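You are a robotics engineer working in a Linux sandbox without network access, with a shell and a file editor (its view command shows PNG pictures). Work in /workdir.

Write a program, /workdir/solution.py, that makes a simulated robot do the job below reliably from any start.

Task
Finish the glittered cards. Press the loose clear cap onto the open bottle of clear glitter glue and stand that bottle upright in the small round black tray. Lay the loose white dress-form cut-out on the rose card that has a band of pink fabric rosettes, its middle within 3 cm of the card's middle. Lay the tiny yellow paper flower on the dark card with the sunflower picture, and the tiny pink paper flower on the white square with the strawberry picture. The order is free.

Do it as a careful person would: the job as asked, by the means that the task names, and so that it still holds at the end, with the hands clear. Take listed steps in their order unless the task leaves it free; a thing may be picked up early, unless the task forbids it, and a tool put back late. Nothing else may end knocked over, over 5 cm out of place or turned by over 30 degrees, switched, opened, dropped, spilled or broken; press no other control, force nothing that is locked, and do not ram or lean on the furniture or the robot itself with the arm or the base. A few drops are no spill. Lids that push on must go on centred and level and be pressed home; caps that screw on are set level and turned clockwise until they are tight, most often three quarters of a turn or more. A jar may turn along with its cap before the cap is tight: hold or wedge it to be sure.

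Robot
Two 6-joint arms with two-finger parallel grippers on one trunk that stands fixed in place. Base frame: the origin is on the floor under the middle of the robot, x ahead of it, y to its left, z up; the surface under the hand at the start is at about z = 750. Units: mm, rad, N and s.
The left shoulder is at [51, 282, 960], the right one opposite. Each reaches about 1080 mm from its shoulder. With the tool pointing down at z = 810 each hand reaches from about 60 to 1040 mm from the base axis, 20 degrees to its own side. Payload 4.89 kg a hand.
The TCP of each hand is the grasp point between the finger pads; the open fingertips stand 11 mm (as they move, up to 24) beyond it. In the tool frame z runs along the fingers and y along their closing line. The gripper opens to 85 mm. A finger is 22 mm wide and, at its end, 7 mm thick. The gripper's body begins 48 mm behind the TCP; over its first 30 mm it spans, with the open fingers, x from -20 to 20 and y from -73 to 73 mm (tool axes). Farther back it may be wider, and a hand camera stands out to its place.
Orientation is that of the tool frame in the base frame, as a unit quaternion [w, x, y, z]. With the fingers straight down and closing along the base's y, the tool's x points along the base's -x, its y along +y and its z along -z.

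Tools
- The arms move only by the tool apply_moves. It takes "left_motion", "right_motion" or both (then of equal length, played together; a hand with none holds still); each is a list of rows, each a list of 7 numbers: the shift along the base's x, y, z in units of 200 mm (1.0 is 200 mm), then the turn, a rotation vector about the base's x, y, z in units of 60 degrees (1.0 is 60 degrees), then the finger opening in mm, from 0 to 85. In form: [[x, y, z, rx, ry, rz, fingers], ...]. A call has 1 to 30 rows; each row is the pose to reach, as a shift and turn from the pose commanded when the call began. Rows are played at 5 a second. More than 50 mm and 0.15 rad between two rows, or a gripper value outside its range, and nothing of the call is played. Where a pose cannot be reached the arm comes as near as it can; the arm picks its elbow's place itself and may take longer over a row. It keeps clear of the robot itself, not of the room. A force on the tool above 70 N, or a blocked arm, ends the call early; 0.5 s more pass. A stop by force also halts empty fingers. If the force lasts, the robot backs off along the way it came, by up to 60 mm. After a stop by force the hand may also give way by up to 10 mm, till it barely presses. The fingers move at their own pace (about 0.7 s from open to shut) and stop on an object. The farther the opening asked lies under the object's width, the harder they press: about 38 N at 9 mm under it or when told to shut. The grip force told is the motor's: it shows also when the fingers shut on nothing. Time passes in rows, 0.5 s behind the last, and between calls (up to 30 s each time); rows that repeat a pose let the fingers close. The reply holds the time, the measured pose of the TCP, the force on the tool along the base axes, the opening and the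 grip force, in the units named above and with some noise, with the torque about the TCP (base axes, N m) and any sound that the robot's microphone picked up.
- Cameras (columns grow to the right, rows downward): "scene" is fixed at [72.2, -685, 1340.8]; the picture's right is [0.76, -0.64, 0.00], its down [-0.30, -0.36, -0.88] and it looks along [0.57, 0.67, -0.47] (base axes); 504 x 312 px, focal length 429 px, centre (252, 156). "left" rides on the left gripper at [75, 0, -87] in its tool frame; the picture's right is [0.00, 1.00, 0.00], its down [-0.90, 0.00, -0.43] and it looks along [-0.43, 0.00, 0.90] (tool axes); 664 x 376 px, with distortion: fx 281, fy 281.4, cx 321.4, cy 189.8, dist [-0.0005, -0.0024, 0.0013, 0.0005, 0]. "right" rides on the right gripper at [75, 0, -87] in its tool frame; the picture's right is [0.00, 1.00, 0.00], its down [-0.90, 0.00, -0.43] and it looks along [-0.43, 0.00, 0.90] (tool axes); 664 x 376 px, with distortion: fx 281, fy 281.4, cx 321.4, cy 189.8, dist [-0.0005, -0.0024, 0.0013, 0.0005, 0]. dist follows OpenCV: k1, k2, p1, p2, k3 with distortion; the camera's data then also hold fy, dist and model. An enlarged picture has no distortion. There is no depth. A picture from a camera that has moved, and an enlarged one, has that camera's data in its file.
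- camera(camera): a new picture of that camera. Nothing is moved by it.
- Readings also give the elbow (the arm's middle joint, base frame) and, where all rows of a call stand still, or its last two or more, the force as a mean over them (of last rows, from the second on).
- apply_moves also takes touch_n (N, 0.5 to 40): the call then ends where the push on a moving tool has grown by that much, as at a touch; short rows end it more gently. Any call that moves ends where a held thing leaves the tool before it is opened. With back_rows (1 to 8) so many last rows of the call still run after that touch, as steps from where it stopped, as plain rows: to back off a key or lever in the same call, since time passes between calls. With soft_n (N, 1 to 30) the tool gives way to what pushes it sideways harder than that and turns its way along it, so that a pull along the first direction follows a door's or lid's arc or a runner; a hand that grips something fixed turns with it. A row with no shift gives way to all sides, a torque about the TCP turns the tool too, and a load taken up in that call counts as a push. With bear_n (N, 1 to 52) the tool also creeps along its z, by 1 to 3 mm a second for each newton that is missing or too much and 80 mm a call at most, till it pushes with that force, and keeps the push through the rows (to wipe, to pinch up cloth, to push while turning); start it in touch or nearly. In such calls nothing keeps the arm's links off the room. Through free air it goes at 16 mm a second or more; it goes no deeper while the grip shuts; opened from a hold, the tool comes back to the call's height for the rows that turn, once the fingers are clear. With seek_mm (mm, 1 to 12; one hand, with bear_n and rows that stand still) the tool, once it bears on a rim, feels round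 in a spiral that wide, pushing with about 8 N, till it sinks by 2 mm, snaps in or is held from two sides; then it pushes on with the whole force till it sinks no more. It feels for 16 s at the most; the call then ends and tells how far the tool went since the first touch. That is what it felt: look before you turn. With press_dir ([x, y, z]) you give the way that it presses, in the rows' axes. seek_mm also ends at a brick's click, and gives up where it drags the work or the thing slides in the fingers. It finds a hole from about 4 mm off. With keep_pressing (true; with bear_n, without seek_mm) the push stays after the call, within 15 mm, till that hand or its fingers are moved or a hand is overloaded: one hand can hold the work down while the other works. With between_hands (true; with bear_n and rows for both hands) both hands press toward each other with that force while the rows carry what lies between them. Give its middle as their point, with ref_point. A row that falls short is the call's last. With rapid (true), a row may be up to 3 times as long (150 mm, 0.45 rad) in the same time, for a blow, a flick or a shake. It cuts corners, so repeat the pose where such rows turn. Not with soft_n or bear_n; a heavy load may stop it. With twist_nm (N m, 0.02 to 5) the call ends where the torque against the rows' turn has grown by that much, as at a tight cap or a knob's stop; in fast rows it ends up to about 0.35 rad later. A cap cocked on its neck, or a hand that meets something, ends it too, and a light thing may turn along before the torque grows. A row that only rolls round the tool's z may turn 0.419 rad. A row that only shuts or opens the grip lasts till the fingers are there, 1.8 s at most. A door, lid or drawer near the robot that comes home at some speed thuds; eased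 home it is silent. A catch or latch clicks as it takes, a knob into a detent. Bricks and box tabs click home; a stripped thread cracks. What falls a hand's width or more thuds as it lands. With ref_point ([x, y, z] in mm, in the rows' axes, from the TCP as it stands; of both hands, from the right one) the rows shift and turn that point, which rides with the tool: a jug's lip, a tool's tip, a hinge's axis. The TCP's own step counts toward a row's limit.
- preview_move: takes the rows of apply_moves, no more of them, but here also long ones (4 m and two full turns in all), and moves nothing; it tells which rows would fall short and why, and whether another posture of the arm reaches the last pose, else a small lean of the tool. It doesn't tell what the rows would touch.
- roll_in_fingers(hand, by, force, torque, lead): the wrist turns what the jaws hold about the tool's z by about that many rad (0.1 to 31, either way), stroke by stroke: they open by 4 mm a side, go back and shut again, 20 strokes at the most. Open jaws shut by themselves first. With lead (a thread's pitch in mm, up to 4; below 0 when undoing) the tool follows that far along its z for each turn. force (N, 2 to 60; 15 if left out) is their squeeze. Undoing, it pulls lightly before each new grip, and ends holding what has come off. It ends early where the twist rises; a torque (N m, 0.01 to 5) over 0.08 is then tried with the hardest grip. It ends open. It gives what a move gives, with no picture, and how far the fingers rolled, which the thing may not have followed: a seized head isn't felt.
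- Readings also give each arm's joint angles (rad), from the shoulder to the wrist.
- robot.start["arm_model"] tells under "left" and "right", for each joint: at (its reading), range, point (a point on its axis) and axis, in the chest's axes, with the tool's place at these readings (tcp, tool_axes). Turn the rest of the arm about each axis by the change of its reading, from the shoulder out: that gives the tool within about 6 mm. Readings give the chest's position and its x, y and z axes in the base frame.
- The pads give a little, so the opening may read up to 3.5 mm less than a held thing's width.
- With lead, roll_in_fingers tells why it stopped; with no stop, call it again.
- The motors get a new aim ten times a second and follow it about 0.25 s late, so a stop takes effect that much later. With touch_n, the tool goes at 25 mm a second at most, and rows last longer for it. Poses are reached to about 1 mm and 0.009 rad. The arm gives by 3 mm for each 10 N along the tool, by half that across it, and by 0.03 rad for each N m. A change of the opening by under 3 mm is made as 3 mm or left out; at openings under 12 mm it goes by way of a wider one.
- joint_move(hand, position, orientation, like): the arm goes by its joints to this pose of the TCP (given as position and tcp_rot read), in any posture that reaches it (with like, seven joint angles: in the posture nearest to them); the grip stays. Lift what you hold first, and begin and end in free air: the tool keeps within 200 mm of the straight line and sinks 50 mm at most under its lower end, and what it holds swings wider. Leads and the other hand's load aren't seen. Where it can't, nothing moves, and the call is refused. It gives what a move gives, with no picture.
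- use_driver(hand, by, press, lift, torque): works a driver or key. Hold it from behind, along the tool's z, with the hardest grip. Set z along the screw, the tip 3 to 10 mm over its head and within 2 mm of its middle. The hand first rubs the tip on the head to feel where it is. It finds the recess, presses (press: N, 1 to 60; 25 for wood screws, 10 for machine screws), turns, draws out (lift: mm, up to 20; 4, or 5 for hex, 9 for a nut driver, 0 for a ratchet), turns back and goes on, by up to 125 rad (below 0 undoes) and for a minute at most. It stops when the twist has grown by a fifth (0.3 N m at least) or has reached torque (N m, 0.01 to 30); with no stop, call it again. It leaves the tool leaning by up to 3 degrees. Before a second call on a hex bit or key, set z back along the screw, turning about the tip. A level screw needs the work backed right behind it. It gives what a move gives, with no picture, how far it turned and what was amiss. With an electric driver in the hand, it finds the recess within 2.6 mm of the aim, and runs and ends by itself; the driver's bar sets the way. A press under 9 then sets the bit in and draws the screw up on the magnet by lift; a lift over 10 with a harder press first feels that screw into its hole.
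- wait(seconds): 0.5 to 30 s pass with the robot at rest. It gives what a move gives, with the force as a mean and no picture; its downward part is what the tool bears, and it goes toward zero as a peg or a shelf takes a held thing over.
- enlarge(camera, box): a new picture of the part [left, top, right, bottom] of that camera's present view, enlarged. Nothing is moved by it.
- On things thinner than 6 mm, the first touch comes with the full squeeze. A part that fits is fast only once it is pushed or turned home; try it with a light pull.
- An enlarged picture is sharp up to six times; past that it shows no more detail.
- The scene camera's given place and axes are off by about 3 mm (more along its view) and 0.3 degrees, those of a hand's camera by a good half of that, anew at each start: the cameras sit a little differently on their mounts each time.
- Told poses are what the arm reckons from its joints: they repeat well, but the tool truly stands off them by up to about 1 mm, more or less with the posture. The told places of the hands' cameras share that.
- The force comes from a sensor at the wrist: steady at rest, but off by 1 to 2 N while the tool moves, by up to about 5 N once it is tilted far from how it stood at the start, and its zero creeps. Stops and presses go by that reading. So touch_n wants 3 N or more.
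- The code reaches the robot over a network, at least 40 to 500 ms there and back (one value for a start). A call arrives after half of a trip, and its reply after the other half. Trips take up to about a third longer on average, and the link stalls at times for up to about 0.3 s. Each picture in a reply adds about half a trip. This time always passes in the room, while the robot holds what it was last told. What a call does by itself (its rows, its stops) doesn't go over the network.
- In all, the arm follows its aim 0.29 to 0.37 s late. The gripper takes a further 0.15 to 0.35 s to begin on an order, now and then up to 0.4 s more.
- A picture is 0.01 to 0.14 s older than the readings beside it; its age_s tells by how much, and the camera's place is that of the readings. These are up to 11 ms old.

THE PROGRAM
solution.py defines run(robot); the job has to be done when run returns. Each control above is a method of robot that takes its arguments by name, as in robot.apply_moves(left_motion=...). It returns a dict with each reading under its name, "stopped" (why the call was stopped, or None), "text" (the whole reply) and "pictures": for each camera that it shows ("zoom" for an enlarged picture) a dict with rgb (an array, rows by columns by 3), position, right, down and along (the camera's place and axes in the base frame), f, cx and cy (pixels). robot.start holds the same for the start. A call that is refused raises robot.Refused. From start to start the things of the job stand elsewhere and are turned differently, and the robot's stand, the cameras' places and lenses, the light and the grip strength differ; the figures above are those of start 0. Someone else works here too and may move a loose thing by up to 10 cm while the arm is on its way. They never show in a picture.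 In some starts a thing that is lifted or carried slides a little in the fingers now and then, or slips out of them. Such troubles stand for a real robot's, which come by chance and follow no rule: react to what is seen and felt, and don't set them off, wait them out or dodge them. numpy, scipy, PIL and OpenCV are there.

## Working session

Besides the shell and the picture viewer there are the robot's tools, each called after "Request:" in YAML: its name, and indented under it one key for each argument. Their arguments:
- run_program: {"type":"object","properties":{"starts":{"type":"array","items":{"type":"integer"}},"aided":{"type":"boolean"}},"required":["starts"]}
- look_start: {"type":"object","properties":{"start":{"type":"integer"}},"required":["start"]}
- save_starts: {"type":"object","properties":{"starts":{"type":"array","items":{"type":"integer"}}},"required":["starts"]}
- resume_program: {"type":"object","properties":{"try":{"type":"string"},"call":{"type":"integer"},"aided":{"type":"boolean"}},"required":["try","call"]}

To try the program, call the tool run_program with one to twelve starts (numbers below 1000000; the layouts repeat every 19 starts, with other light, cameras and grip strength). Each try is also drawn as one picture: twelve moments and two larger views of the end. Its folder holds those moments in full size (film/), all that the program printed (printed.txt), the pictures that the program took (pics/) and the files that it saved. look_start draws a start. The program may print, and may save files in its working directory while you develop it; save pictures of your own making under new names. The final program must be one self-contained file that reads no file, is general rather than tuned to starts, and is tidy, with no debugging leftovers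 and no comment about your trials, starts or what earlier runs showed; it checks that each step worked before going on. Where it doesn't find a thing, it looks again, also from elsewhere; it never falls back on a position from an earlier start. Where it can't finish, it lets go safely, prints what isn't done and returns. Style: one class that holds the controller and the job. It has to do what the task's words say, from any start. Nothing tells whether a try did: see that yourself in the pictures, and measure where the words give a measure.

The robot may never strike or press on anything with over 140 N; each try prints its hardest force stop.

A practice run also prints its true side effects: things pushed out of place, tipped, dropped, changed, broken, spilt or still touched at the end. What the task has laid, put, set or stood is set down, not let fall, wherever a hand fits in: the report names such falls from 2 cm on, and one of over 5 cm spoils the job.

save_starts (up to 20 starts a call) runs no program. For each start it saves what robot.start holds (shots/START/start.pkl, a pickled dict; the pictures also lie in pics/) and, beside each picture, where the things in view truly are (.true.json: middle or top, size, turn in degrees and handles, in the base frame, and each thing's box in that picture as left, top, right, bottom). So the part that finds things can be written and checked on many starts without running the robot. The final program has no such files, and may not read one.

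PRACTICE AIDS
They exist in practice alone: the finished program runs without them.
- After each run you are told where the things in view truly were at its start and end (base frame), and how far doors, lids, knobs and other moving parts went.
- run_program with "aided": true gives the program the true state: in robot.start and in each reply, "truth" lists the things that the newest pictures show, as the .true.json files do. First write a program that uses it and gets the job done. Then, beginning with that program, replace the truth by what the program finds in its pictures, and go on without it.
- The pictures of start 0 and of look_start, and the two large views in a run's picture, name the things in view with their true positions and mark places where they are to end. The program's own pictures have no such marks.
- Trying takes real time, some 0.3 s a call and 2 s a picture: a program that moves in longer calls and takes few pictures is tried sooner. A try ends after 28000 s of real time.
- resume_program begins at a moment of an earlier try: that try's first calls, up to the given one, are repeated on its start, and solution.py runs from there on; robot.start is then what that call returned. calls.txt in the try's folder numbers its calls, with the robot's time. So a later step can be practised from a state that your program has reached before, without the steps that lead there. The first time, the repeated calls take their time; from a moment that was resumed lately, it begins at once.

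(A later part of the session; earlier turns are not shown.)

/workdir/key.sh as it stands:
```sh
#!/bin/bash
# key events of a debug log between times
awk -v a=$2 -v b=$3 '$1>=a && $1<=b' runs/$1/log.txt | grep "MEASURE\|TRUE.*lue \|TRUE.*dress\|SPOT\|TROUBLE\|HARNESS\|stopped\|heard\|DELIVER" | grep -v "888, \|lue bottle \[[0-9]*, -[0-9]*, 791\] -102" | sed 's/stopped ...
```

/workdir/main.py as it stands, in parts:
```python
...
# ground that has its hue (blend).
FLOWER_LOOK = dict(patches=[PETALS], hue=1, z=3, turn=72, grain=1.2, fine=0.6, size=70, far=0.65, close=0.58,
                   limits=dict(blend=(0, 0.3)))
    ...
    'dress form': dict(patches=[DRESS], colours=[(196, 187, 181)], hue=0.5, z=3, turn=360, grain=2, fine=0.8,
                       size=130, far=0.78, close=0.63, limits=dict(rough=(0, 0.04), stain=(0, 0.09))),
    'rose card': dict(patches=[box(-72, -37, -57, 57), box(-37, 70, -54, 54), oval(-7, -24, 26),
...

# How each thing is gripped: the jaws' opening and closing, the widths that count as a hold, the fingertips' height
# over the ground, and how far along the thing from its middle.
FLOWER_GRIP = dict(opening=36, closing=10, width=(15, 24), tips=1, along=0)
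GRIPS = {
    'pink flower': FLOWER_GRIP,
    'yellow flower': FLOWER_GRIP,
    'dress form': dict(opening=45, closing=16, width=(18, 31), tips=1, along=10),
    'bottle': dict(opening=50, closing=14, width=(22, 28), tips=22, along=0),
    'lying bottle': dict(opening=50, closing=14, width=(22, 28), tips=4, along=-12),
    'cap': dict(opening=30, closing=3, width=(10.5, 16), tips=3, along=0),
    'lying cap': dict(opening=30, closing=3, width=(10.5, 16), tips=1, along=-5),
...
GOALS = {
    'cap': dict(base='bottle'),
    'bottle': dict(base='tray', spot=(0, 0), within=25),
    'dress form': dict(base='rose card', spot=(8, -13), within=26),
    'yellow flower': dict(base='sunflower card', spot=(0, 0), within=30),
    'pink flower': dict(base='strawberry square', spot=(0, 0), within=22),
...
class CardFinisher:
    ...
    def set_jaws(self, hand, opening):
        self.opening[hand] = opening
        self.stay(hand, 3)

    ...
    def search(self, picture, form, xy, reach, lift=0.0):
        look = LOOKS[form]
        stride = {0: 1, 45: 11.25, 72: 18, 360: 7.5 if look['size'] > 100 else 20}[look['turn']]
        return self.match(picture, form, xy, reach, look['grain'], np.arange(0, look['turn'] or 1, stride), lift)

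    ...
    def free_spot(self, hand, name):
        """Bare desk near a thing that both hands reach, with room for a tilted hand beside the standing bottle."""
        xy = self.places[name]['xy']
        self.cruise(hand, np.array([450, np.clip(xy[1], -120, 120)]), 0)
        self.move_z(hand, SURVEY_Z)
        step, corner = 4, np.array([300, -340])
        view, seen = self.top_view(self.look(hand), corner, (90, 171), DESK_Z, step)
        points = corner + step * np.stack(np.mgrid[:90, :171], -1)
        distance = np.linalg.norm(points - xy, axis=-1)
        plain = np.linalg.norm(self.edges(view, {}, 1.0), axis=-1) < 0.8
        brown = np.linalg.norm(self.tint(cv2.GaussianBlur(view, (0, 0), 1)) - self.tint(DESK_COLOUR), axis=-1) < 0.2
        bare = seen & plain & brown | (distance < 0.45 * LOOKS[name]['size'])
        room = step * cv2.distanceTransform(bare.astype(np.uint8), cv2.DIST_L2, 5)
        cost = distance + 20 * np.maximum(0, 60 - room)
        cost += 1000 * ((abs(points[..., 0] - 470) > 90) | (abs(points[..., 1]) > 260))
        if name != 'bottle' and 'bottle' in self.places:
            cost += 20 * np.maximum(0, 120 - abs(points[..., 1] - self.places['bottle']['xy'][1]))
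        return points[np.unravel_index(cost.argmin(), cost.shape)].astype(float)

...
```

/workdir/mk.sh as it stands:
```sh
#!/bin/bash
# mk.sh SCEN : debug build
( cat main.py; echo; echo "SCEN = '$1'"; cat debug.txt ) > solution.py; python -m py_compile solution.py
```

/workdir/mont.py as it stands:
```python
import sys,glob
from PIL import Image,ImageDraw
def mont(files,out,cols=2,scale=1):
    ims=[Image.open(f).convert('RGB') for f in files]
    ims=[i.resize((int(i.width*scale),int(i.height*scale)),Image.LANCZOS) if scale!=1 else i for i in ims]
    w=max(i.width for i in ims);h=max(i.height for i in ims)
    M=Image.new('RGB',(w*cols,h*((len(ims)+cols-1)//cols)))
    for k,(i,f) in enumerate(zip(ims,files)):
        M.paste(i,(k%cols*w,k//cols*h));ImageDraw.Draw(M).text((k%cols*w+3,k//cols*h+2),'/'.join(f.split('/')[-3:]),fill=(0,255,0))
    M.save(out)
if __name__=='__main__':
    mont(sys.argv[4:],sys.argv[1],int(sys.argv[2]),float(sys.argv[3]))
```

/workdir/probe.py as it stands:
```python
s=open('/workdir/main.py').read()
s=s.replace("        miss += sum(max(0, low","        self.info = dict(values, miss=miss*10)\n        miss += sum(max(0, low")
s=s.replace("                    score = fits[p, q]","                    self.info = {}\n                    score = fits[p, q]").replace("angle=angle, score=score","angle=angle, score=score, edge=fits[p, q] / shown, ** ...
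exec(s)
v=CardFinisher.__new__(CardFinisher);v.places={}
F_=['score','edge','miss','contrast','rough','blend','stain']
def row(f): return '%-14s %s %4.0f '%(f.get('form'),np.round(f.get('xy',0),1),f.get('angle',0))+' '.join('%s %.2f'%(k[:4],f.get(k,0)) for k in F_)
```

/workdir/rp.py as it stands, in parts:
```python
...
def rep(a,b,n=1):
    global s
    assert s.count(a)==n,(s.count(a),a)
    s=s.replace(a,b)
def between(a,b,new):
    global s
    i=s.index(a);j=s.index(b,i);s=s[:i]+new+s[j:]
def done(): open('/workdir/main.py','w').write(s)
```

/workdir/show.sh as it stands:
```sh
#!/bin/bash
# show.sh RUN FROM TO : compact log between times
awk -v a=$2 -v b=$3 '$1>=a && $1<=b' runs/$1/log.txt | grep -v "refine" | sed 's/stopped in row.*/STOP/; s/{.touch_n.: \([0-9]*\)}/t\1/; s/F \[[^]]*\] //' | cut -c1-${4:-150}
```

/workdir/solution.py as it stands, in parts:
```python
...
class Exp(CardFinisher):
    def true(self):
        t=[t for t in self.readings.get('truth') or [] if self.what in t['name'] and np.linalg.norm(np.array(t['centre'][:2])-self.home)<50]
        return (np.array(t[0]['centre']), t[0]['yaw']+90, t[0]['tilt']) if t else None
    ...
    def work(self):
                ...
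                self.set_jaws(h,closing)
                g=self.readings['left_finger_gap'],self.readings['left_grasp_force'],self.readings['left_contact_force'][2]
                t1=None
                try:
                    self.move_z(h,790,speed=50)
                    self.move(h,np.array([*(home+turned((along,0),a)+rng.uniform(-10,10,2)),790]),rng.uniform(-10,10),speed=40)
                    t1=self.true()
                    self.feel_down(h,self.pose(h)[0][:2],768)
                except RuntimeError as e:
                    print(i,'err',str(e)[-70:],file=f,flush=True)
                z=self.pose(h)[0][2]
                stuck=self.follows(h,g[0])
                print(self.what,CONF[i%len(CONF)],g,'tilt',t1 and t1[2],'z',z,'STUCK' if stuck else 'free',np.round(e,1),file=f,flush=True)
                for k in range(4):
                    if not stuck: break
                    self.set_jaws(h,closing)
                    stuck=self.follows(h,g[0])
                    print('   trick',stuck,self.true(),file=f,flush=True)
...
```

```bash
cd /workdir; sed -i 's/except RuntimeError as e:/except RuntimeError as err:/; s/str(e)\[-70:\]/str(err)[-70:]/' exp1.txt
python - <<'EOF'
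s=open('exp1.txt').read()
s=s.replace("    def true(self):","    def set_jaws(self,*a):\n        try: super().set_jaws(*a)\n        except RuntimeError as err: print('jaws',err)\n    def true(self):")
open('exp1.txt','w').write(s)
EOF
(cat main.py; echo "JOBS=[('paper flower',36,30,[(0,10,1),(0,14,2)])]"; cat exp1.txt) > solution.py; python -m py_compile solution.py; ./key.sh 011_start2 300 420 | head -40;  ./show.sh 011_start2 262 274 170
```

```text
301.3 MEASURE bottle [815.0, 175.0] -> lying bottle [813.1, 174.7] 0 0.70
301.3 TROUBLE ('the bottle has fallen over')
301.3 DELIVER bottle
302.9 MEASURE bottle [813.0, 175.0] -> lying bottle [814.5, 174.7] 0 0.71
307.9 SPOT [504. 168.]
312.5 MEASURE bottle [815.0, 175.0] -> lying bottle [812.7, 174.7] 0 0.70
319.0 l 20 t3 [801.2, 174.5, 798.7] [0.0, 0.0] F [0.0, 0.4, 0.0] gap 50.0 0.0 STOP 
319.0 TROUBLE ('the fingers did not get down beside the bottle')
322.4 DELIVER bottle
323.3 MEASURE bottle [813.0, 175.0] -> lying bottle [812.3, 174.7] 0 0.72
328.1 SPOT [504. 172.]
332.7 MEASURE bottle [812.0, 175.0] -> lying bottle [812.7, 174.7] 0 0.71
339.3 l 20 t3 [801.5, 174.4, 794.1] [0.0, 0.0] F [0.1, 0.4, 1.0] gap 50.4 0.5 STOP 
339.3 TROUBLE ('the fingers did not get down beside the bottle')
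342.7 DELIVER bottle
343.6 MEASURE bottle [813.0, 175.0] -> lying bottle [814.7, 175.3] 0 0.71
348.4 SPOT [492. 200.]
353.1 MEASURE bottle [815.0, 175.0] -> lying bottle [812.3, 174.7] 0 0.69
359.5 l 20 t3 [800.3, 174.3, 797.6] [0.0, 0.0] F [0.4, 0.5, 0.2] gap 50.0 0.1 STOP 
359.5 TROUBLE ('the fingers did not get down beside the bottle')
362.9 DELIVER bottle
363.8 MEASURE bottle [812.0, 175.0] -> lying bottle [812.7, 174.7] 0 0.73
368.7 SPOT [492. 200.]
373.3 MEASURE bottle [813.0, 175.0] -> lying bottle [814.7, 174.7] 0 0.72
379.8 l 18 t3 [803.0, 174.4, 793.8] [0.0, 0.0] F [0.2, 0.1, -0.3] gap 50.0 0.1 STOP 
383.0 TRUE bottle [814, 176, 769] 89.0 90; paint tray [812, 169, 756] -97.0 None; paint tray [812, 169, 761] -97.0 0; cap [84
383.0 TROUBLE ('the jaws missed the bottle')
385.5 TRUE bottle [814, 176, 769] 89.0 89; paint tray [812, 169, 757] -97.0 None; cap [849, 176, 770] 90.0 89
387.6 DELIVER bottle
388.5 MEASURE bottle [815.0, 175.0] -> lying bottle [814.9, 177.5] 0 0.71
393.3 SPOT [504. 172.]
397.8 MEASURE bottle [815.0, 177.0] -> lying bottle [814.9, 176.9] 0 0.69
404.3 l 18 t3 [803.6, 176.8, 793.8] [0.0, 0.0] F [0.5, 0.2, 0.1] gap 50.0 0.1 STOP 
407.4 l 3 [803.0, 176.8, 803.5] [0.0, -0.0] F [0.4, 0.2, -0.3] gap 12.0 0.0 STOP held thing left the tool; the comman 
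407.4 TRUE bottle [814, 178, 769] 89.0 90; paint tray [812, 170, 756] -98.0 None; paint tray [812, 170, 761] -98.0 0; cap [84
407.4 TROUBLE ('the left hand was stopped: STOP held thing left the tool; the commanded pose is now the measured one')
409.3 TRUE bottle [814, 178, 769] 89.0 89; paint tray [812, 170, 757] -98.0 None
411.4 DELIVER bottle
412.3 MEASURE bottle [815.0, 177.0] -> lying bottle [815.1, 179.7] 0 0.71
417.2 SPOT [492. 204.]
 263.3 l 17 t4 [493.5, -130.8, 796.0] [0.0, 0.0] gap 50.0 0.1  
 265.2 l 3  [493.5, -130.8, 796.2] [0.0, 0.0] gap 25.2 27.6  
 265.2    TRUE lue bottle [495, -130, 791] 26.0 0; r glue cap [495, -130, 826] 86.0 0
 266.7 l 4  [493.2, -130.6, 830.9] [0.0, 0.0] gap 25.2 27.8  
 266.7    TRUE lue bottle [495, -130, 826] 26.0 1; r glue cap [495, -130, 861] 85.0 1
 270.9 l 17  [712.8, 118.4, 832.2] [0.0, 0.0] gap 20.4 27.1  
 270.9    TRUE lue bottle [701, 114, 793] 31.0 17; r glue cap [706, 123, 826] 92.0 17
 273.0 l 7  [830.9, 168.2, 830.4] [0.0, 0.0] gap 19.6 15.7  
 273.0    TRUE lue bottle [808, 167, 795] 40.0 40; paint tray [845, 172, 757] -90.0 None; r glue cap [830, 170, 821] 94.0 40; paint tray [845, 172, 761] -90.0 0
 273.0 look 25 left 140 19.6 bottle
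 273.0    MEASURE tray [831.0, 168.0] -> tray [842.9, 173.9] 4 0.57
```

Request:
run_program:
  starts: [1,8]
  aided: true

```text
start 1: the program ran to its end; ended at 448 s after 303 calls; force stops 0; side effects: none; picture: runs/017_start1/film.png
truly, at the start (base frame, mm): glitter glue bottle middle [356.0, -245.0, 791.0], turned -5.0 degrees; paint tray top [784.0, 267.0, 757.0], turned -90.0 degrees; chipboard dress form middle [438.0, 180.0, 752.0], turned -90.0 degrees; paper flower middle [480.0, 80.0, 753.0], turned -90.0 degrees; sunflower card middle [658.0, 1.0, 751.0], turned -92.0 degrees; paper flower middle [380.0, 80.0, 753.0], turned -90.0 degrees; strawberry card topper middle [776.0, -84.0, 750.0], turned -100.0 degrees; chiffon rosette middle [508.0, -231.0, 755.0]; blush rosette middle [722.0, 340.0, 786.0]; chiffon rosette middle [516.0, -170.0, 755.0]; left trim rosette middle [661.0, 149.0, 760.0]; paper pad middle [564.0, 346.0, 752.0], turned -110.0 degrees; powder jar lid middle [728.0, 330.0, 776.0], turned -90.0 degrees; chipboard tag middle [710.0, 276.0, 756.0], turned -90.0 degrees; card kit pack middle [612.0, 371.0, 756.0], turned -110.0 degrees; chipboard ring middle [725.0, 263.0, 756.0], turned -90.0 degrees
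truly, at the end (base frame, mm): glitter glue bottle middle [356.0, -245.0, 791.0], turned -5.0 degrees; paint tray top [784.0, 267.0, 757.0], turned -90.0 degrees; chipboard dress form middle [438.0, 180.0, 752.0], turned -90.0 degrees; paper flower middle [475.0, 84.0, 752.0], turned -33.0 degrees; sunflower card middle [658.0, 1.0, 751.0], turned -92.0 degrees; paper flower middle [380.0, 80.0, 753.0], turned -90.0 degrees; strawberry card topper middle [776.0, -84.0, 750.0], turned -100.0 degrees; left trim rosette middle [661.0, 149.0, 760.0]; middle trim rosette middle [671.0, 113.0, 761.0]; right trim rosette middle [683.0, 75.0, 762.0]; sealed kraft envelope middle [659.0, -11.0, 750.0], turned -92.0 degrees; front flap middle [722.0, 134.0, 760.0], turned to -0.0 degrees (shut 0.0, open 175.0); chiffon rosette middle [516.0, -170.0, 755.0]; paper pad middle [564.0, 346.0, 752.0], turned -110.0 degrees; chipboard tag middle [710.0, 276.0, 756.0], turned -90.0 degrees; chipboard ring middle [725.0, 263.0, 756.0], turned -90.0 degrees
truly, parts that move: front flap turns from 0 (shut) to 175 (open) degrees: -0 at the start, -0 to -0 on the way, -0 at the end

start 8: the program ran to its end; ended at 454 s after 303 calls; force stops 0; side effects: none; picture: runs/017_start8/film.png
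truly, at the start (base frame, mm): glitter glue bottle middle [312.0, -228.0, 791.0], turned -91.0 degrees; paint tray top [834.0, 217.0, 757.0], turned -90.0 degrees; chipboard dress form middle [488.0, 130.0, 752.0], turned -90.0 degrees; rose card middle [775.0, 78.0, 758.0], turned -74.0 degrees; paper flower middle [530.0, 30.0, 753.0], turned -90.0 degrees; sunflower card middle [708.0, -49.0, 751.0], turned -92.0 degrees; paper flower middle [430.0, 30.0, 753.0], turned -90.0 degrees; strawberry card topper middle [826.0, -134.0, 750.0], turned -100.0 degrees; old card front middle [655.0, -365.0, 750.0], turned -94.0 degrees; glitter glue cap middle [850.0, -335.0, 826.0], turned -102.0 degrees; glitter glue cap middle [838.0, -275.0, 826.0], turned -102.0 degrees; chiffon rosette middle [558.0, -281.0, 755.0]; coloured pencil middle [728.0, -271.0, 753.0], turned -168.0 degrees; card blank middle [720.0, -485.0, 750.0], turned -87.0 degrees; chiffon rosette middle [566.0, -220.0, 755.0]; glitter glue bottle middle [850.0, -335.0, 791.0], turned -102.0 degrees
truly, at the end (base frame, mm): glitter glue bottle middle [312.0, -228.0, 791.0], turned -91.0 degrees; paint tray top [834.0, 217.0, 757.0], turned -90.0 degrees; chipboard dress form middle [488.0, 130.0, 752.0], turned -90.0 degrees; paper flower middle [526.0, 36.0, 752.0], turned 151.0 degrees; sunflower card middle [708.0, -49.0, 751.0], turned -92.0 degrees; paper flower middle [430.0, 30.0, 753.0], turned -90.0 degrees; strawberry card topper middle [826.0, -134.0, 750.0], turned -100.0 degrees; left trim rosette middle [711.0, 99.0, 760.0]; middle trim rosette middle [721.0, 63.0, 761.0]; glitter glue cap middle [450.0, -150.0, 760.0], turned -90.0 degrees; right trim rosette middle [733.0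, 25.0, 762.0]; sealed kraft envelope middle [709.0, -61.0, 750.0], turned -92.0 degrees; front flap middle [772.0, 84.0, 760.0], turned to -0.0 degrees (shut 0.0, open 175.0); chiffon rosette middle [566.0, -220.0, 755.0]; paper pad middle [614.0, 296.0, 752.0], turned -110.0 degrees; chipboard tag middle [760.0, 226.0, 756.0], turned -90.0 degrees
truly, parts that move: front flap turns from 0 (shut) to 175 (open) degrees: -0 at the start, -0 to -0 on the way, -0 at the end
```

```bash
cd /workdir; for s in 1 8; do echo == $s; cut -c1-150 runs/017_start$s/log.txt | sed 's/np.float64//g' | grep -v "tilt [0-3] z.*free"; grep -c free runs/017_start$s/log.txt; done; head -6 runs/017_start1/log.txt | sed 's/np.float64//g'; echo; ./key.sh 011_start4 60 420 | grep -v "TRUE cap" | head -70
```

```text
== 1
30
== 8
30
paper flower (0, 10, 1) (19.1, 28.8, 2.3) tilt 1 z 773.9 free [ 1.  -1.4]
paper flower (0, 14, 2) (18.9, 19.8, -0.4) tilt 1 z 774.1 free [ 1.9 -0.7]
paper flower (0, 10, 1) (18.9, 27.8, 5.1) tilt 0 z 774.2 free [1.  0.9]
paper flower (0, 14, 2) (18.9, 20.3, 0.2) tilt 0 z 774.0 free [0.7 1.1]
paper flower (0, 10, 1) (19.1, 28.6, 2.4) tilt 1 z 774.0 free [-1.2  0.8]
paper flower (0, 14, 2) (18.4, 22.4, 2.4) tilt 1 z 774.0 free [ 1.4 -1.4]

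61.5 MEASURE bottle [322.0, -158.0] -> bottle [323.0, -159.5] 0 0.92
67.0 MEASURE bottle [323.0, -159.0] -> bottle [322.4, -159.5] 0 0.91
70.7 MEASURE cap [401.0, -199.0] -> cap [401.0, -199.7] 0 0.64
80.3 r 16 t3 [401.0, -200.0, 773.4] [0.0, 0.0] F [0.3, 0.3, 0.3] gap 29.9 0.4 STOP 
86.8 MEASURE bottle [322.0, -159.0] -> bottle [322.4, -159.6] 0 0.90
94.5 r 24 t3 [323.0, -159.6, 842.0] [0.0, 0.0] F [0.6, 0.3, 2.7] gap 13.6 32.5 STOP 
94.5 TRUE bottle [322, -159, 791] 71.0 0; cap [322, -159, 827] -90.0 6
97.0 r 8 {'bear_n': 24} [323.8, -159.0, 839.2] [0.0, -0.0] F [-1.1, -0.7, 25.8] gap 13.6 33.1 ['heard: snap']
97.0 TRUE bottle [323, -159, 791] 72.0 1; cap [323, -159, 825] -90.0 1
98.5 TRUE bottle [321, -159, 791] 72.0 0; cap [321, -159, 826] -90.0 1
100.3 TRUE bottle [321, -160, 791] 72.0 0; cap [321, -160, 826] -90.0 0
102.0 DELIVER bottle
112.9 MEASURE tray [784.0, 163.0] -> tray [781.8, 165.2] 0 0.92
117.2 MEASURE bottle [322.0, -160.0] -> bottle [319.4, -160.8] 0 0.89
126.0 TRUE bottle [321, -161, 791] 72.0 0; cap [321, -161, 826] -90.0 0
126.0 HARNESS bottle
127.3 TRUE bottle [321, -160, 826] 71.0 0; cap [321, -160, 861] -90.0 0
129.8 TRUE bottle [505, -35, 822] 46.0 30; cap [489, -27, 852] -118.0 30
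131.6 TRUE bottle [466, -17, 768] 61.0 90; per flower [480, -20, 752] -90.0 0; cap [436, 0, 767] -119.0 90
131.6 TROUBLE ('the bottle slipped out of the fingers')
134.9 DELIVER bottle
137.8 MEASURE tray [782.0, 165.0] -> tray [781.8, 165.2] 0 0.92
141.0 MEASURE bottle [501.0, -34.0] -> None
147.2 MEASURE bottle [467.0, -18.0] -> lying bottle [467.0, -19.5] 151 0.88
147.2 TROUBLE ('the bottle has fallen over')
147.2 DELIVER bottle
159.6 MEASURE bottle [467.0, -20.0] -> lying bottle [469.0, -17.3] 151 0.86
163.1 SPOT [468. -16.]
167.2 MEASURE bottle [469.0, -17.0] -> lying bottle [467.6, -17.8] 151 0.89
177.6 r 15 t3 [478.1, -23.5, 771.0] [-29.0, 0.0] F [0.6, 0.1, 0.7] gap 50.0 0.9 STOP 
180.6 TRUE bottle [466, -17, 767] 61.0 90; per flower [479, -21, 752] -90.0 1
182.2 TRUE bottle [466, -17, 802] 61.0 90; per flower [479, -21, 752] -90.0 0; cap [436, 0, 802] -119.0 90
185.5 TRUE bottle [468, -14, 802] 0.0 91; cap [468, 21, 802] 180.0 91
187.6 TRUE bottle [468, -14, 776] 0.0 91; cap [468, 21, 775] 180.0 91
189.7 r 21 t3 [467.9, -27.5, 778.2] [-90.0, 0.0] F [0.1, 0.6, 0.7] gap 24.8 31.9 STOP 
189.7 TRUE bottle [468, -14, 770] 0.0 91; per flower [479, -21, 752] -90.0 2; cap [468, 21, 770] 180.0 91
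191.4 TRUE bottle [462, -14, 765] 0.0 90; cap [462, 21, 765] 180.0 90
192.8 TRUE bottle [459, -14, 763] 0.0 90; cap [459, 21, 763] -180.0 90
198.7 MEASURE bottle [468.0, -16.0] -> lying bottle [460.0, -13.2] 90 0.84
203.8 MEASURE bottle [460.0, -13.0] -> lying bottle [459.6, -13.2] 90 0.89
213.5 r 15 t3 [460.2, -24.8, 775.2] [90.0, 0.0] F [-0.1, -0.3, 1.1] gap 50.3 0.5 STOP 
218.3 TRUE bottle [459, -14, 797] 0.0 90; cap [459, 21, 797] 180.0 90
222.6 TRUE bottle [468, -16, 798] -90.0 90; cap [503, -16, 798] 90.0 90
224.7 TRUE bottle [468, -16, 771] -90.0 90; cap [503, -16, 771] 90.0 90
226.5 r 21 t3 [457.0, -15.9, 784.2] [0.0, 0.0] F [0.4, 0.0, 1.1] gap 25.2 31.2 STOP 
226.5 TRUE bottle [468, -16, 768] -90.0 90; cap [503, -16, 768] 90.0 90
228.1 TRUE bottle [464, -9, 764] -93.0 88; cap [499, -9, 765] 88.0 88
229.6 TRUE bottle [465, -6, 763] -90.0 90; cap [499, -6, 763] 90.0 90
232.3 MEASURE bottle [468.0, -16.0] -> lying bottle [465.2, -5.6] 0 0.79
234.2 MEASURE bottle [465.0, -6.0] -> lying bottle [465.0, -5.2] 0 0.78
236.0 MEASURE bottle [465.0, -5.0] -> lying bottle [465.6, -5.6] 0 0.79
245.6 r 15 t3 [466.2, -5.6, 770.0] [0.0, 60.0] F [-0.2, -0.8, 1.2] gap 49.6 0.1 STOP 
250.7 TRUE bottle [464, -6, 808] -89.0 90; cap [498, -6, 808] 90.0 90
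254.9 TRUE bottle [476, -6, 815] -172.0 0; cap [476, -6, 849] 26.0 0
256.7 TRUE bottle [476, -5, 797] -171.0 0; cap [476, -5, 831] 27.0 0
258.0 r 20 t3 [466.9, -5.1, 799.0] [0.0, -30.0] F [0.6, -0.3, 0.8] gap 25.2 32.9 STOP 
258.0 TRUE bottle [476, -5, 796] -172.0 0
260.1 TRUE bottle [474, 1, 795] -172.0 8; cap [473, 5, 829] 26.0 8
261.6 TRUE bottle [474, 1, 795] -171.0 7; cap [473, 5, 829] 27.0 7
263.1 TRUE bottle [473, 7, 793] -172.0 12; cap [471, 14, 827] 26.0 12
275.2 MEASURE tray [782.0, 165.0] -> tray [781.8, 165.2] 0 0.93
279.4 MEASURE bottle [474.0, -6.0] -> None
288.8 MEASURE bottle [496.0, 8.0] -> None
290.6 MEASURE bottle [474.0, 8.0] -> None
292.6 MEASURE bottle [432.0, 74.0] -> None
302.1 MEASURE bottle [508.0, -4.0] -> None
304.3 MEASURE bottle [432.0, 78.0] -> None
306.6 MEASURE bottle [476.0, 5.0] -> None
308.4 MEASURE bottle [474.0, -6.0] -> None
318.1 MEASURE bottle [436.0, 68.0] -> None
```

```bash
cd /workdir; awk '$1>=275 && $1<=330' runs/011_start4/log.txt | grep "refine\|look" | cut -c1-80 | head -30; echo; grep -n "TROUBLE" runs/011_start7/log.txt | head; cat slips.py | head -30; python slips.py 2>&1 | tail -40 | cut -c1-170
```

```text
 275.2 look 23 left 140 84.7 None
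 275.2    refine tray [781.8, 165.2] 0 0.93
 275.2    refine tray [795.4, 179.6] 44 0.22
 279.4 look 24 left 130 84.7 None
 279.4    refine bottle [472.2, 3.4] 0 0.29
 279.4    refine lying bottle [473.4, -1.8] 262 0.08
 279.4    refine lying bottle [450.2, -17.0] 212 0.01
 283.8 look 25 left  84.7 None
 288.8 look 26 left 130 84.7 None
 288.8    refine bottle [472.0, -0.3] 0 0.24
 288.8    refine lying bottle [475.2, -8.4] 322 0.00
 288.8    refine lying bottle [471.6, 22.4] 88 0.00
 290.6 look 27 left 130 84.7 None
 290.6    refine bottle [471.3, 6.4] 0 0.19
 290.6    refine lying bottle [473.4, 0.7] 86 0.12
 290.6    refine lying bottle [471.8, 19.3] 92 0.02
 292.6 look 28 left 130 84.7 None
 292.6    refine lying bottle [437.2, 82.4] 0 0.39
 292.6    refine lying bottle [422.4, 78.8] 186 0.00
 292.6    refine bottle [427.8, 82.8] 0 0.00
 292.6    refine bottle [444.0, 94.5] 0 0.00
 297.1 look 29 left  84.7 None
 302.1 look 30 left 130 84.7 None
 302.1    refine lying bottle [484.2, -16.6] 334 0.01
 302.1    refine lying bottle [534.8, -7.2] 192 0.00
 302.1    refine bottle [493.0, -18.6] 0 0.00
 302.1    refine bottle [517.0, -9.6] 0 0.00
 304.3 look 31 left 130 84.7 None
 304.3    refine lying bottle [441.2, 83.0] 0 0.36
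 304.3    refine lying bottle [424.0, 81.8] 183 0.19

94: 130.7 TROUBLE RuntimeError('the bottle slipped out of the fingers')
119: 145.7 TROUBLE RuntimeError('the bottle has fallen over')
302: 284.1 TROUBLE RuntimeError('the dress form slipped out of the fingers')
362: 309.8 TROUBLE RuntimeError('the dress form is not where it was seen')
391: 350.9 TROUBLE RuntimeError('the dress form was not found')
418: 380.4 TROUBLE RuntimeError('the yellow flower slipped out of the fingers')
496: 440.7 TROUBLE RuntimeError('the pink flower slipped out of the fingers')
584: 528.1 TROUBLE RuntimeError('the dress form was not found')
import glob,re,sys,numpy as np
for f in sorted(glob.glob('runs/0*/log.txt')):
    if f.split('/')[1][:3] < (sys.argv[1] if len(sys.argv)>1 else '007'): continue
    hold=None;out=[];harn=False
    for l in open(f):
        if 'HARNESS' in l: harn=True
        m=re.match(r'\s*([\d.]+) ([lr]) (\d+) (\{.*\})? ?(\[.*?\]) \[.*?\] F .* gap ([\d.]+) ([\d.]+) (.*)',l)
        if not m: continue
        t,pos,gap,F=float(m[1]),np.array(eval(m[5])),float(m[6]),float(m[7])
        if hold is None and F>5 and gap>8: hold=(t,pos,gap,m[2]);harn=False
        elif hold and m[2]==hold[3] and (F<3 or 'left the tool' in l):
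            slip='left the tool' in l or gap<hold[2]-2
            out.append('%s%.0f:%.0fs/%.0fmm%s'%('SLIP ' if slip else '',hold[2],t-hold[0],np.linalg.norm(pos-hold[1]),'h' if harn else ''));hold=None
    print(f.split('/')[1],' '.join(out))
007_start0 13:16s/85mm SLIP 20:4s/197mm 19:10s/46mm 20:14s/430mm 25:12s/306mm
007_start9 14:17s/242mm SLIP 24:11s/306mm 20:14s/195mm 19:17s/425mm
008_start21 14:17s/110mm 25:16s/615mm 26:12s/304mm 20:12s/194mm 20:14s/429mm
008_start23 14:16s/108mm SLIP 25:6s/339mm 25:11s/295mm SLIP 26:4s/183mm 26:10s/167mm 20:11s/197mm SLIP 20:4s/164mm 19:12s/311mm
008_start25 14:19s/136mm 25:16s/566mm 24:13s/303mm 20:12s/196mm 20:15s/429mm
008_start26 12:18s/135mm 25:14s/479mm SLIP 26:5s/264mm 26:10s/80mm 20:12s/195mm 20:14s/429mm
008_start27 14:19s/171mm 25:18s/684mm SLIP 25:6s/305mm 20:12s/195mm 20:15s/427mm
008_start30 13:16s/132mm 25:16s/638mm 25:12s/304mm 20:11s/196mm 20:13s/427mm
009_start0 13:6s/102mmh 14:11s/238mm 14:12s/8mm 13:10s/3mm 14:12s/5mm 14:12s/8mm 13:10s/3mm 14:17s/144mm 25:14s/527mm
009_start1 14:6s/156mmh 14:10s/1mm 14:11s/7mm 13:10s/3mm 14:16s/186mm 25:16s/666mm
009_start3 14:6s/139mmh 14:15s/178mm 25:14s/473mm
010_start3 14:6s/139mmh 14:21s/2mm SLIP 14:7s/353mm 14:12s/30mm 14:12s/117mm 12:2s/35mm 14:12s/44mm 14:12s/7mm 13:11s/5mm 14:19s/350mm 25:5s/273mmh
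010_start5 12:6s/109mmh 14:13s/194mm 14:9s/78mm 12:11s/4mm 12:17s/228mm 25:6s/414mmh 19:2s/0mm 19:2s/0mm 19:2s/0mm 19:2s/0mm 19:2s/0mm
010_start9 14:7s/273mmh 14:12s/49mm 14:9s/82mm 12:11s/5mm 14:16s/148mm 25:6s/322mmh SLIP 25:4s/237mm 25:9s/125mm 25:11s/22mm 12:6s/2mm 25:12s/421mm
011_start2 14:16s/108mm 25:6s/188mmh 25:10s/10mm 25:6s/39mm 25:11s/21mm 25:28s/463mm 18:2s/0mm 26:6s/242mmh 26:9s/66mm 20:6s/147mmh 20:9s/52mm 20:8s/400mmh 20:9s/31mm
011_start4 14:17s/108mm 25:6s/224mmh 25:11s/11mm 25:12s/11mm 25:11s/28mm 24:7s/209mmh 26:11s/97mm 20:7s/258mmh 20:11s/174mm
011_start6 14:16s/135mm 25:6s/241mmh 25:10s/15mm 25:12s/19mm 25:11s/21mm 25:13s/368mm SLIP 25:3s/109mmh 24:10s/238mm 20:8s/349mmh 19:10s/81mm SLIP 26:2s/34mm 25:12s/263mm
011_start7 12:16s/133mm 25:5s/150mmh 25:10s/9mm 25:12s/20mm 25:12s/279mm 24:7s/256mmh 20:6s/170mmh 19:9s/33mm 20:8s/340mmh 19:10s/91mm
013_start0 
013_start6 
014_start0 
014_start6 
015_start1 
015_start11 
015_start8 
016_start12 
016_start14 
016_start15 
017_start1 
017_start8 
```

```bash
cd /workdir; awk '$1>=280 && $1<=312' runs/011_start7/log.txt | grep "refine\|look\|TRUE.*dress\|MEAS" | cut -c1-110 | head -40; cat vw.py
```

```text
 282.3    TRUE dress form [686, 28, 787] -75.0 0
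 284.1    TRUE dress form [686, 28, 767] -75.0 10
 288.8 look 35 left 200 50.4 None
 288.8    refine rose card [725.4, 26.7] 16 0.59
 288.8    refine rose card [716.2, 37.2] 28 0.33
 288.8    MEASURE rose card [724.0, 29.0] -> rose card [725.4, 26.7] 16 0.59
 290.9 look 36 left 130 85.1 None
 290.9    refine dress form [686.1, 28.3] 14 0.57
 290.9    refine dress form [718.9, 42.7] 272 0.29
 290.9    MEASURE dress form [696.0, 32.0] -> None
 292.6 look 37 left  85.1 None
 294.2 look 38 left 130 85.1 None
 294.2    refine dress form [686.1, 28.3] 14 0.55
 294.2    refine dress form [716.1, 28.3] 89 0.30
 294.2    MEASURE dress form [694.0, 30.0] -> None
 296.2 look 39 left  85.1 None
 298.1 look 40 left 130 85.1 None
 298.1    refine dress form [685.7, 27.5] 15 0.60
 298.1    refine dress form [696.9, 28.7] 192 0.23
 298.1    MEASURE dress form [698.0, 24.0] -> None
 299.5 look 41 left 130 85.1 None
 299.5    refine dress form [685.3, 27.5] 15 0.57
 299.5    refine dress form [699.3, 27.1] 190 0.21
 299.5    MEASURE dress form [696.0, 32.0] -> None
 301.5 look 42 left  85.1 None
 303.3 look 43 left 130 85.1 None
 303.3    refine dress form [686.1, 30.3] 13 0.65
 303.3    refine dress form [696.9, 37.1] 201 0.40
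 303.3    MEASURE dress form [696.0, 34.0] -> dress form [686.1, 30.3] 13 0.65
 304.7 look 44 left 130 85.1 None
 304.7    refine dress form [686.1, 30.3] 13 0.63
 304.7    refine dress form [697.3, 37.1] 201 0.38
 304.7    MEASURE dress form [686.0, 30.0] -> None
 306.5 look 45 left 130 85.1 None
 306.5    refine dress form [772.9, 71.1] 98 0.40
 306.5    refine dress form [768.9, 58.7] 100 0.33
 306.5    MEASURE dress form [786.0, 66.0] -> None
 308.4 look 46 left 130 85.1 None
 308.4    refine dress form [686.1, 29.5] 12 0.64
 308.4    refine dress form [696.9, 36.7] 200 0.39
# vw.py cols scale run:n run:n ...
import sys,subprocess
from dev import *
C={}
fs=[]
for a in sys.argv[3:]:
    r,ns=a.split(':')
    if r not in C: C[r]={p['n']:p['file'] for p in looks(r)}
    fs+=[C[r][int(n)] for n in ns.split(',')]
subprocess.run(['python','mont.py','/tmp/a.png',sys.argv[1],sys.argv[2]]+fs)
```

```bash
cd /workdir; python vw.py 2 0.8 011_start7:36,43; cat dev.py; cat ev5.py; cat ev4.py
```

```text
import json,pickle,numpy as np,cv2
def load(s): return pickle.load(open(f'shots/{s}/start.pkl','rb'))
def ray(p,u,v):
    d=np.array(p['along'])+np.array(p['right'])*(u-p['cx'])/p['f']+np.array(p['down'])*(v-p['cy'])/p.get('fy',p['f'])
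    return np.array(p['position'],float),d/np.linalg.norm(d)
def tri(rs):
    A=np.zeros((3,3));b=np.zeros(3)
    for o,d in rs:
        M=np.eye(3)-np.outer(d,d);A+=M;b+=M@o
    return np.linalg.solve(A,b)
def truth(s):
    out={}
    for c in ['scene','left','right']:
        for t in json.load(open(f'shots/{s}/pics/000_{c}.true.json'))['things']:
            out[(t['name'],tuple(t.get('centre',t.get('top'))))]=t
    return list(out.values())
def off(s):
    t=[t for t in truth(s) if t['name']=='paint tray'][0]
    return np.array(t['top'])-[884,167,757]
def pic(path):
    p=json.load(open(path.replace('.png','.json')))
    for k in ['position','right','down','along']: p[k]=np.array(p[k],float)
    p['rgb']=cv2.imread(path)[:,:,::-1].copy()
    return p
def proj(p,P):
    d=np.array(P,float)-p['position'];z=d@p['along']
    return np.stack([p['cx']+p['f']*(d@p['right'])/z,p['cy']+p.get('fy',p['f'])*(d@p['down'])/z],-1)
def onz(p,u,v,z):
    o,d=ray(p,u,v);return o+d*(z-o[2])/d[2]
import glob
def data():
    out={}
    for f in sorted(glob.glob('runs/*/data.pkl')):
        out[f.split('/')[1]]=pickle.load(open(f,'rb'))
    return out
def ortho(p,c,half,z,res):
    g=np.arange(-half,half+res/2,res);Y,X=np.meshgrid(c[1]+g,c[0]+g)
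    uv=proj(p,np.stack([X,Y,np.full_like(X,z)],-1)).astype(np.float32)
    return cv2.remap(p['rgb'],uv[...,0],uv[...,1],cv2.INTER_LINEAR)
def save(path,im): cv2.imwrite(path,np.ascontiguousarray(im[:,:,::-1]))
import re,os
def looks(run):
    """pictures of a debug run with gap/load attached"""
    fs=sorted((f for f in glob.glob(f'runs/{run}/pics/*.png') if not os.path.basename(f).startswith('000')),key=lambda f:int(os.path.basename(f).split('_')[0]))
    L=[l for l in open(f'runs/{run}/log.txt') if re.match(r'\s*[\d.]+ look ',l)]
    out=[]
    for f,l in zip(fs,L):
        m=re.match(r'\s*([\d.]+) look (\d+) (\w+) (\d*) ([\d.]+) (.*)',l)
        p=pic(f);p.update(gap=float(m[5]),load=None if m[6]=='None' else m[6],size=int(m[4] or 0),hand=m[3],n=int(m[2]),file=f,t=float(m[1]))
        out.append(p)
    return out
# the dress where it truly lay, in each picture that shows it
import sys,re
from dev import *
from probe import *
for run in sys.argv[1].split(','):
    T=[]
    for l in open(f'runs/{run}/log.txt'):
        m=re.search(r'dress form (\[.*?\]) ([-\d.]+) (\d+)',l)
        if 'TRUE' in l and m: T.append((float(l.split()[0]),np.array(eval(m[1])),float(m[2]),int(m[3])))
    seen=set()
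    for p in looks(run):
        t=[t for t in T if t[0]<=p['t']+1e-6][-1]
        if p['load']=='dress form' or t[1][0]<600 : continue
        key=(tuple(np.round(p['position'],-1)),p['size'],tuple(t[1]))
        uv=proj(p,t[1])
        if key in seen or not(0<uv[0]<p['rgb'].shape[1] and 0<uv[1]<p['rgb'].shape[0]): continue
        seen.add(key)
        out=[]
        for lift in (0,11):
            F=v.search(p,'dress form',t[1][:2].astype(float),16,lift)
            f=v.refine(p,F[0],lift) if F else {}
            out.append('%.2f/%.2f r%.3f'%(F[0]['score'] if F else 0,f.get('score',0),f.get('rough',0)))
        print(run[-2:],p['n'],p['size'],t[1],t[3],out,'cont %.2f stain %.2f'%(f.get('contrast',0),f.get('stain',0)))
# false positives of the small things over all wide pictures + zooms of debug runs
import sys,time
from dev import *
from probe import *
names=sys.argv[2:]
OFF={}
for run in sys.argv[1].split(','):
    t=[l for l in open(f'runs/{run}/log.txt') if 'paint tray [' in l][0]
    o=np.array(eval(t.split('paint tray ')[1].split(']')[0]+']'))[:2]-[884,167]
    L=looks(run); done=set()
    for name in names:
        res=[]
        for p in L[:40]:
            if p['size']: continue
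            key=(name,tuple(np.round(p['position'],-1)))
            if key in done: continue
            done.add(key)
            F=v.search(p,name,p['position'][:2]+[170,0],(260,400))
            res+=[dict(f,xy=f['xy']-o,n=p['n']) for f in F[:6] if f['xy'][0]>235]
        shown=[]
        print(run,name)
        for f in sorted(res,key=lambda f:-f['score']):
            if all(np.linalg.norm(f['xy']-s)>25 for s in shown) and len(shown)<6 and f['score']>0.3:
                shown.append(f['xy']);print('   ',f['n'],row(f))
```

View /tmp/a.png

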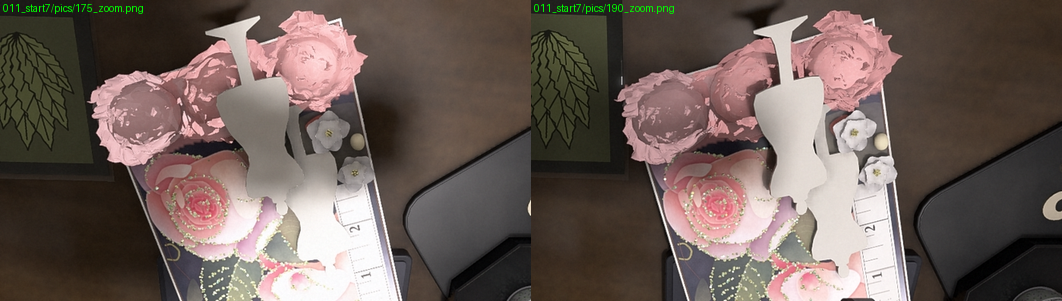

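```bash
cd /workdir; cat > ev7.py <<'EOF'
# true / false close-look scores from logs
import glob,re,sys,numpy as np,collections
K={'dress form':'dress form','bottle':'lue bottle','lying bottle':'lue bottle','cap':'r glue cap','lying cap':'r glue cap','pink flower':'per flower','yellow flower':'per flower'}
R=collections.defaultdict(lambda:([],[]))
for f in sorted(glob.glob('runs/0*/log.txt')):
    if f.split('/')[1][:3] < (sys.argv[1] if len(sys.argv)>1 else '009'): continue
    T=collections.defaultdict(list)
    for l in open(f):
        if 'TRUE' in l:
            for k in set(K.values()):
                for m in re.finditer(k+r' (\[.*?\])',l): T[k].append(np.array(eval(m[1]))[:2])
        m=re.search(r'refine (.*?) (\[.*?\]) (\S+) ([\d.]+)',l)
        if m and m[1] in K and T[K[m[1]]]:
            d=min(np.linalg.norm(t-eval(m[2])) for t in T[K[m[1]]])
            R[m[1]][int(d>5)].append((float(m[4]),f.split('/')[1][:3]+f.split('start')[1].split('/')[0],l.split()[0]))
for k,(t,f) in R.items():
    print(k,len(t),'true low',[x[0] for x in sorted(t)[:14]]); print('    false high',sorted(f)[::-1][:6])
EOF
python ev7.py
```

```text
bottle 122 true low [0.0, 0.03, 0.04, 0.05, 0.09, 0.12, 0.14, 0.14, 0.15, 0.17, 0.17, 0.19, 0.19, 0.21]
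    false high [(0.64, '0114', '167.2'), (0.61, '0114', '147.2'), (0.61, '0112', '153.0'), (0.59, '0116', '158.6'), (0.58, '0105', '567.1'), (0.58, '0105', '353.2')]
cap 87 true low [0.0, 0.0, 0.0, 0.0, 0.0, 0.0, 0.01, 0.01, 0.02, 0.03, 0.08, 0.09, 0.12, 0.14]
    false high [(0.5, '0109', '83.2'), (0.49, '0103', '102.6'), (0.49, '0103', '101.2'), (0.47, '0103', '98.1'), (0.47, '0093', '95.8'), (0.47, '0090', '157.6')]
lying cap 93 true low [0.0, 0.0, 0.01, 0.01, 0.1, 0.13, 0.16, 0.21, 0.21, 0.23, 0.23, 0.26, 0.27, 0.27]
    false high [(0.52, '0093', '331.4'), (0.52, '0093', '248.0'), (0.51, '0093', '304.1'), (0.51, '0093', '276.2'), (0.51, '0093', '261.2'), (0.5, '0093', '363.7')]
lying bottle 115 true low [0.0, 0.0, 0.0, 0.0, 0.0, 0.01, 0.04, 0.05, 0.08, 0.08, 0.09, 0.1, 0.1, 0.12]
    false high [(0.59, '0116', '139.0'), (0.59, '0105', '343.4'), (0.59, '0105', '330.4'), (0.57, '0114', '167.2'), (0.57, '0103', '846.1'), (0.57, '0103', '1378.4')]
dress form 28 true low [0.26, 0.5, 0.55, 0.57, 0.57, 0.6, 0.61, 0.62, 0.63, 0.63, 0.63, 0.64, 0.65, 0.65]
    false high [(0.54, '0116', '306.4'), (0.54, '0112', '439.1'), (0.53, '0116', '708.9'), (0.53, '0114', '868.5'), (0.4, '0117', '306.5'), (0.4, '0117', '303.3')]
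yellow flower 41 true low [0.12, 0.13, 0.39, 0.57, 0.58, 0.58, 0.64, 0.69, 0.73, 0.8, 0.87, 0.89, 0.92, 0.92]
    false high [(0.32, '0117', '414.9'), (0.31, '0117', '537.1'), (0.29, '0112', '882.0'), (0.28, '0112', '564.6'), (0.03, '0114', '979.2'), (0.03, '0114', '1055.4')]
pink flower 16 true low [0.69, 0.71, 0.79, 0.8, 0.81, 0.82, 0.83, 0.83, 0.84, 0.86, 0.86, 0.87, 0.87, 0.9]
    false high [(0.26, '0112', '621.6'), (0.23, '0116', '652.7'), (0.22, '0112', '884.9'), (0.18, '0117', '540.5'), (0.17, '0117', '474.1'), (0.16, '0116', '876.5')]
```

```bash
cd /workdir; for a in "6 306.4" "2 439.1" "6 708.9" "4 868.5"; do set -- $a; awk -v t=$2 '$1==t' runs/011_start$1/log.txt | grep -v "^ *[0-9.]* [lr] " | cut -c1-100; done; grep -h "refine yellow flower.* 0\.[3-6][0-9]$" runs/011*/log.txt | head -12
```

```text
 306.4 look 28 right 130 85.2 None
 306.4    refine dress form [438.4, 27.8] 0 0.96
 306.4    refine dress form [450.8, 28.2] 183 0.54
 306.4    MEASURE dress form [439.0, 27.0] -> dress form [439.0, 29.0] 0 0.96
 439.1 look 54 left 130 85.3 None
 439.1    refine dress form [486.6, 81.5] 0 0.95
 439.1    refine dress form [498.2, 81.5] 183 0.54
 439.1    MEASURE dress form [487.0, 78.0] -> dress form [486.6, 81.5] 0 0.95
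 708.9 look 98 right 130 84.8 None
 708.9    refine dress form [494.5, -109.7] 290 0.95
 708.9    refine dress form [498.5, -120.9] 110 0.53
 708.9    MEASURE dress form [498.0, -117.0] -> dress form [495.8, -109.9] 290 0.95
 868.5 look 170 left 130 84.7 None
 868.5    refine dress form [436.8, 79.3] 0 0.97
 868.5    refine dress form [449.6, 78.9] 183 0.53
 868.5    MEASURE dress form [439.0, 80.0] -> dress form [436.8, 79.3] 0 0.97
 478.6    refine yellow flower [481.8, -71.6] 54 0.69
 498.2    refine yellow flower [481.6, -71.5] 51 0.58
 501.0    refine yellow flower [481.1, -71.5] 54 0.57
 504.4    refine yellow flower [481.1, -70.9] 45 0.58
 524.3    refine yellow flower [481.0, -70.9] 49 0.64
 548.9    refine yellow flower [481.5, -71.5] 52 0.39
 414.9    refine yellow flower [645.1, -86.8] 35 0.32
 537.1    refine yellow flower [644.4, -87.2] 33 0.31
```

```bash
cd /workdir; cat rp.py; python - <<'EOF'
from rp import *
rep("size=70, far=0.65, close=0.58,","size=70, far=0.65, close=0.52,")
rep("size=130, far=0.78, close=0.63,","size=130, far=0.78, close=0.5,")
between("# How each thing is gripped","    'cap': dict(opening=30",'''# How each thing is gripped: the jaws' opening and closing, the widths that count as a hold, the fingertips' height
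# over the ground, and how far along the thing from its middle. Closing only a little keeps the squeeze light.
FLOWER_GRIP = dict(opening=36, closing=14, width=(16, 24), tips=2, along=0)
GRIPS = {
    'pink flower': FLOWER_GRIP,
    'yellow flower': FLOWER_GRIP,
    'dress form': dict(opening=45, closing=25, width=(26, 32), tips=2.2, along=-12),
    'bottle': dict(opening=50, closing=21, width=(23, 28), tips=22, along=0),
    'lying bottle': dict(opening=38, closing=21, width=(23, 28), tips=4, along=-12),
''')
rep("spot=(8, -13)","spot=(8, -16)")
rep("""        if name != 'bottle' and 'bottle' in self.places:
""","""        for other in set(GOALS) & set(self.places) - {name}:
            cost += 20 * np.maximum(0, 90 - np.linalg.norm(points - self.places[other]['xy'], axis=-1))
        if name != 'bottle' and 'bottle' in self.places:
""")
done()
EOF
sed -n 70,88p main.py; python - <<'EOF'
s=open('/workdir/debug.txt').read()
s=s.replace("self.rng.uniform(0.5, 0.95), yaw)","self.rng.uniform(0.6, 0.95), yaw)")
open('/workdir/debug.txt','w').write(s)
EOF
./mk.sh "dress,moved bottle,moved pink flower,moved tray"
```

```text
s=open('/workdir/main.py').read()
def rep(a,b,n=1):
    global s
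    assert s.count(a)==n,(s.count(a),a)
    s=s.replace(a,b)
def between(a,b,new):
    global s
    i=s.index(a);j=s.index(b,i);s=s[:i]+new+s[j:]
def done(): open('/workdir/main.py','w').write(s)
    'tray': dict(patches=[oval(0, 0, 47, corners=8), oval(0, 0, 41, corners=8)], colours=[(20, 19, 20), (32, 30, 31)],
                 z=12, turn=45, grain=2, fine=1.2, size=140, far=0.42, close=0.38, limits=dict(rough=(0, 0.15))),
    'bottle': dict(BOTTLE_LOOK, z=41, turn=0, grain=1.5, fine=0.3),
    'lying bottle': dict(BOTTLE_LOOK, z=12.6, turn=360, grain=2, fine=0.6),
    'cap': dict(CAP_LOOK, z=10.5, turn=0, grain=1, fine=0.25, close=0.44),
    'lying cap': dict(CAP_LOOK, z=7, turn=360, grain=1.2, fine=0.3, close=0.6),
}

# How each thing is gripped: the jaws' opening and closing, the widths that count as a hold, the fingertips' height
# over the ground, and how far along the thing from its middle. Closing only a little keeps the squeeze light.
FLOWER_GRIP = dict(opening=36, closing=14, width=(16, 24), tips=2, along=0)
GRIPS = {
    'pink flower': FLOWER_GRIP,
    'yellow flower': FLOWER_GRIP,
    'dress form': dict(opening=45, closing=25, width=(26, 32), tips=2.2, along=-12),
    'bottle': dict(opening=50, closing=21, width=(23, 28), tips=22, along=0),
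    'lying bottle': dict(opening=38, closing=21, width=(23, 28), tips=4, along=-12),
    'cap': dict(opening=30, closing=3, width=(10.5, 16), tips=3, along=0),
    'lying cap': dict(opening=30, closing=3, width=(10.5, 16), tips=1, along=-5),
```

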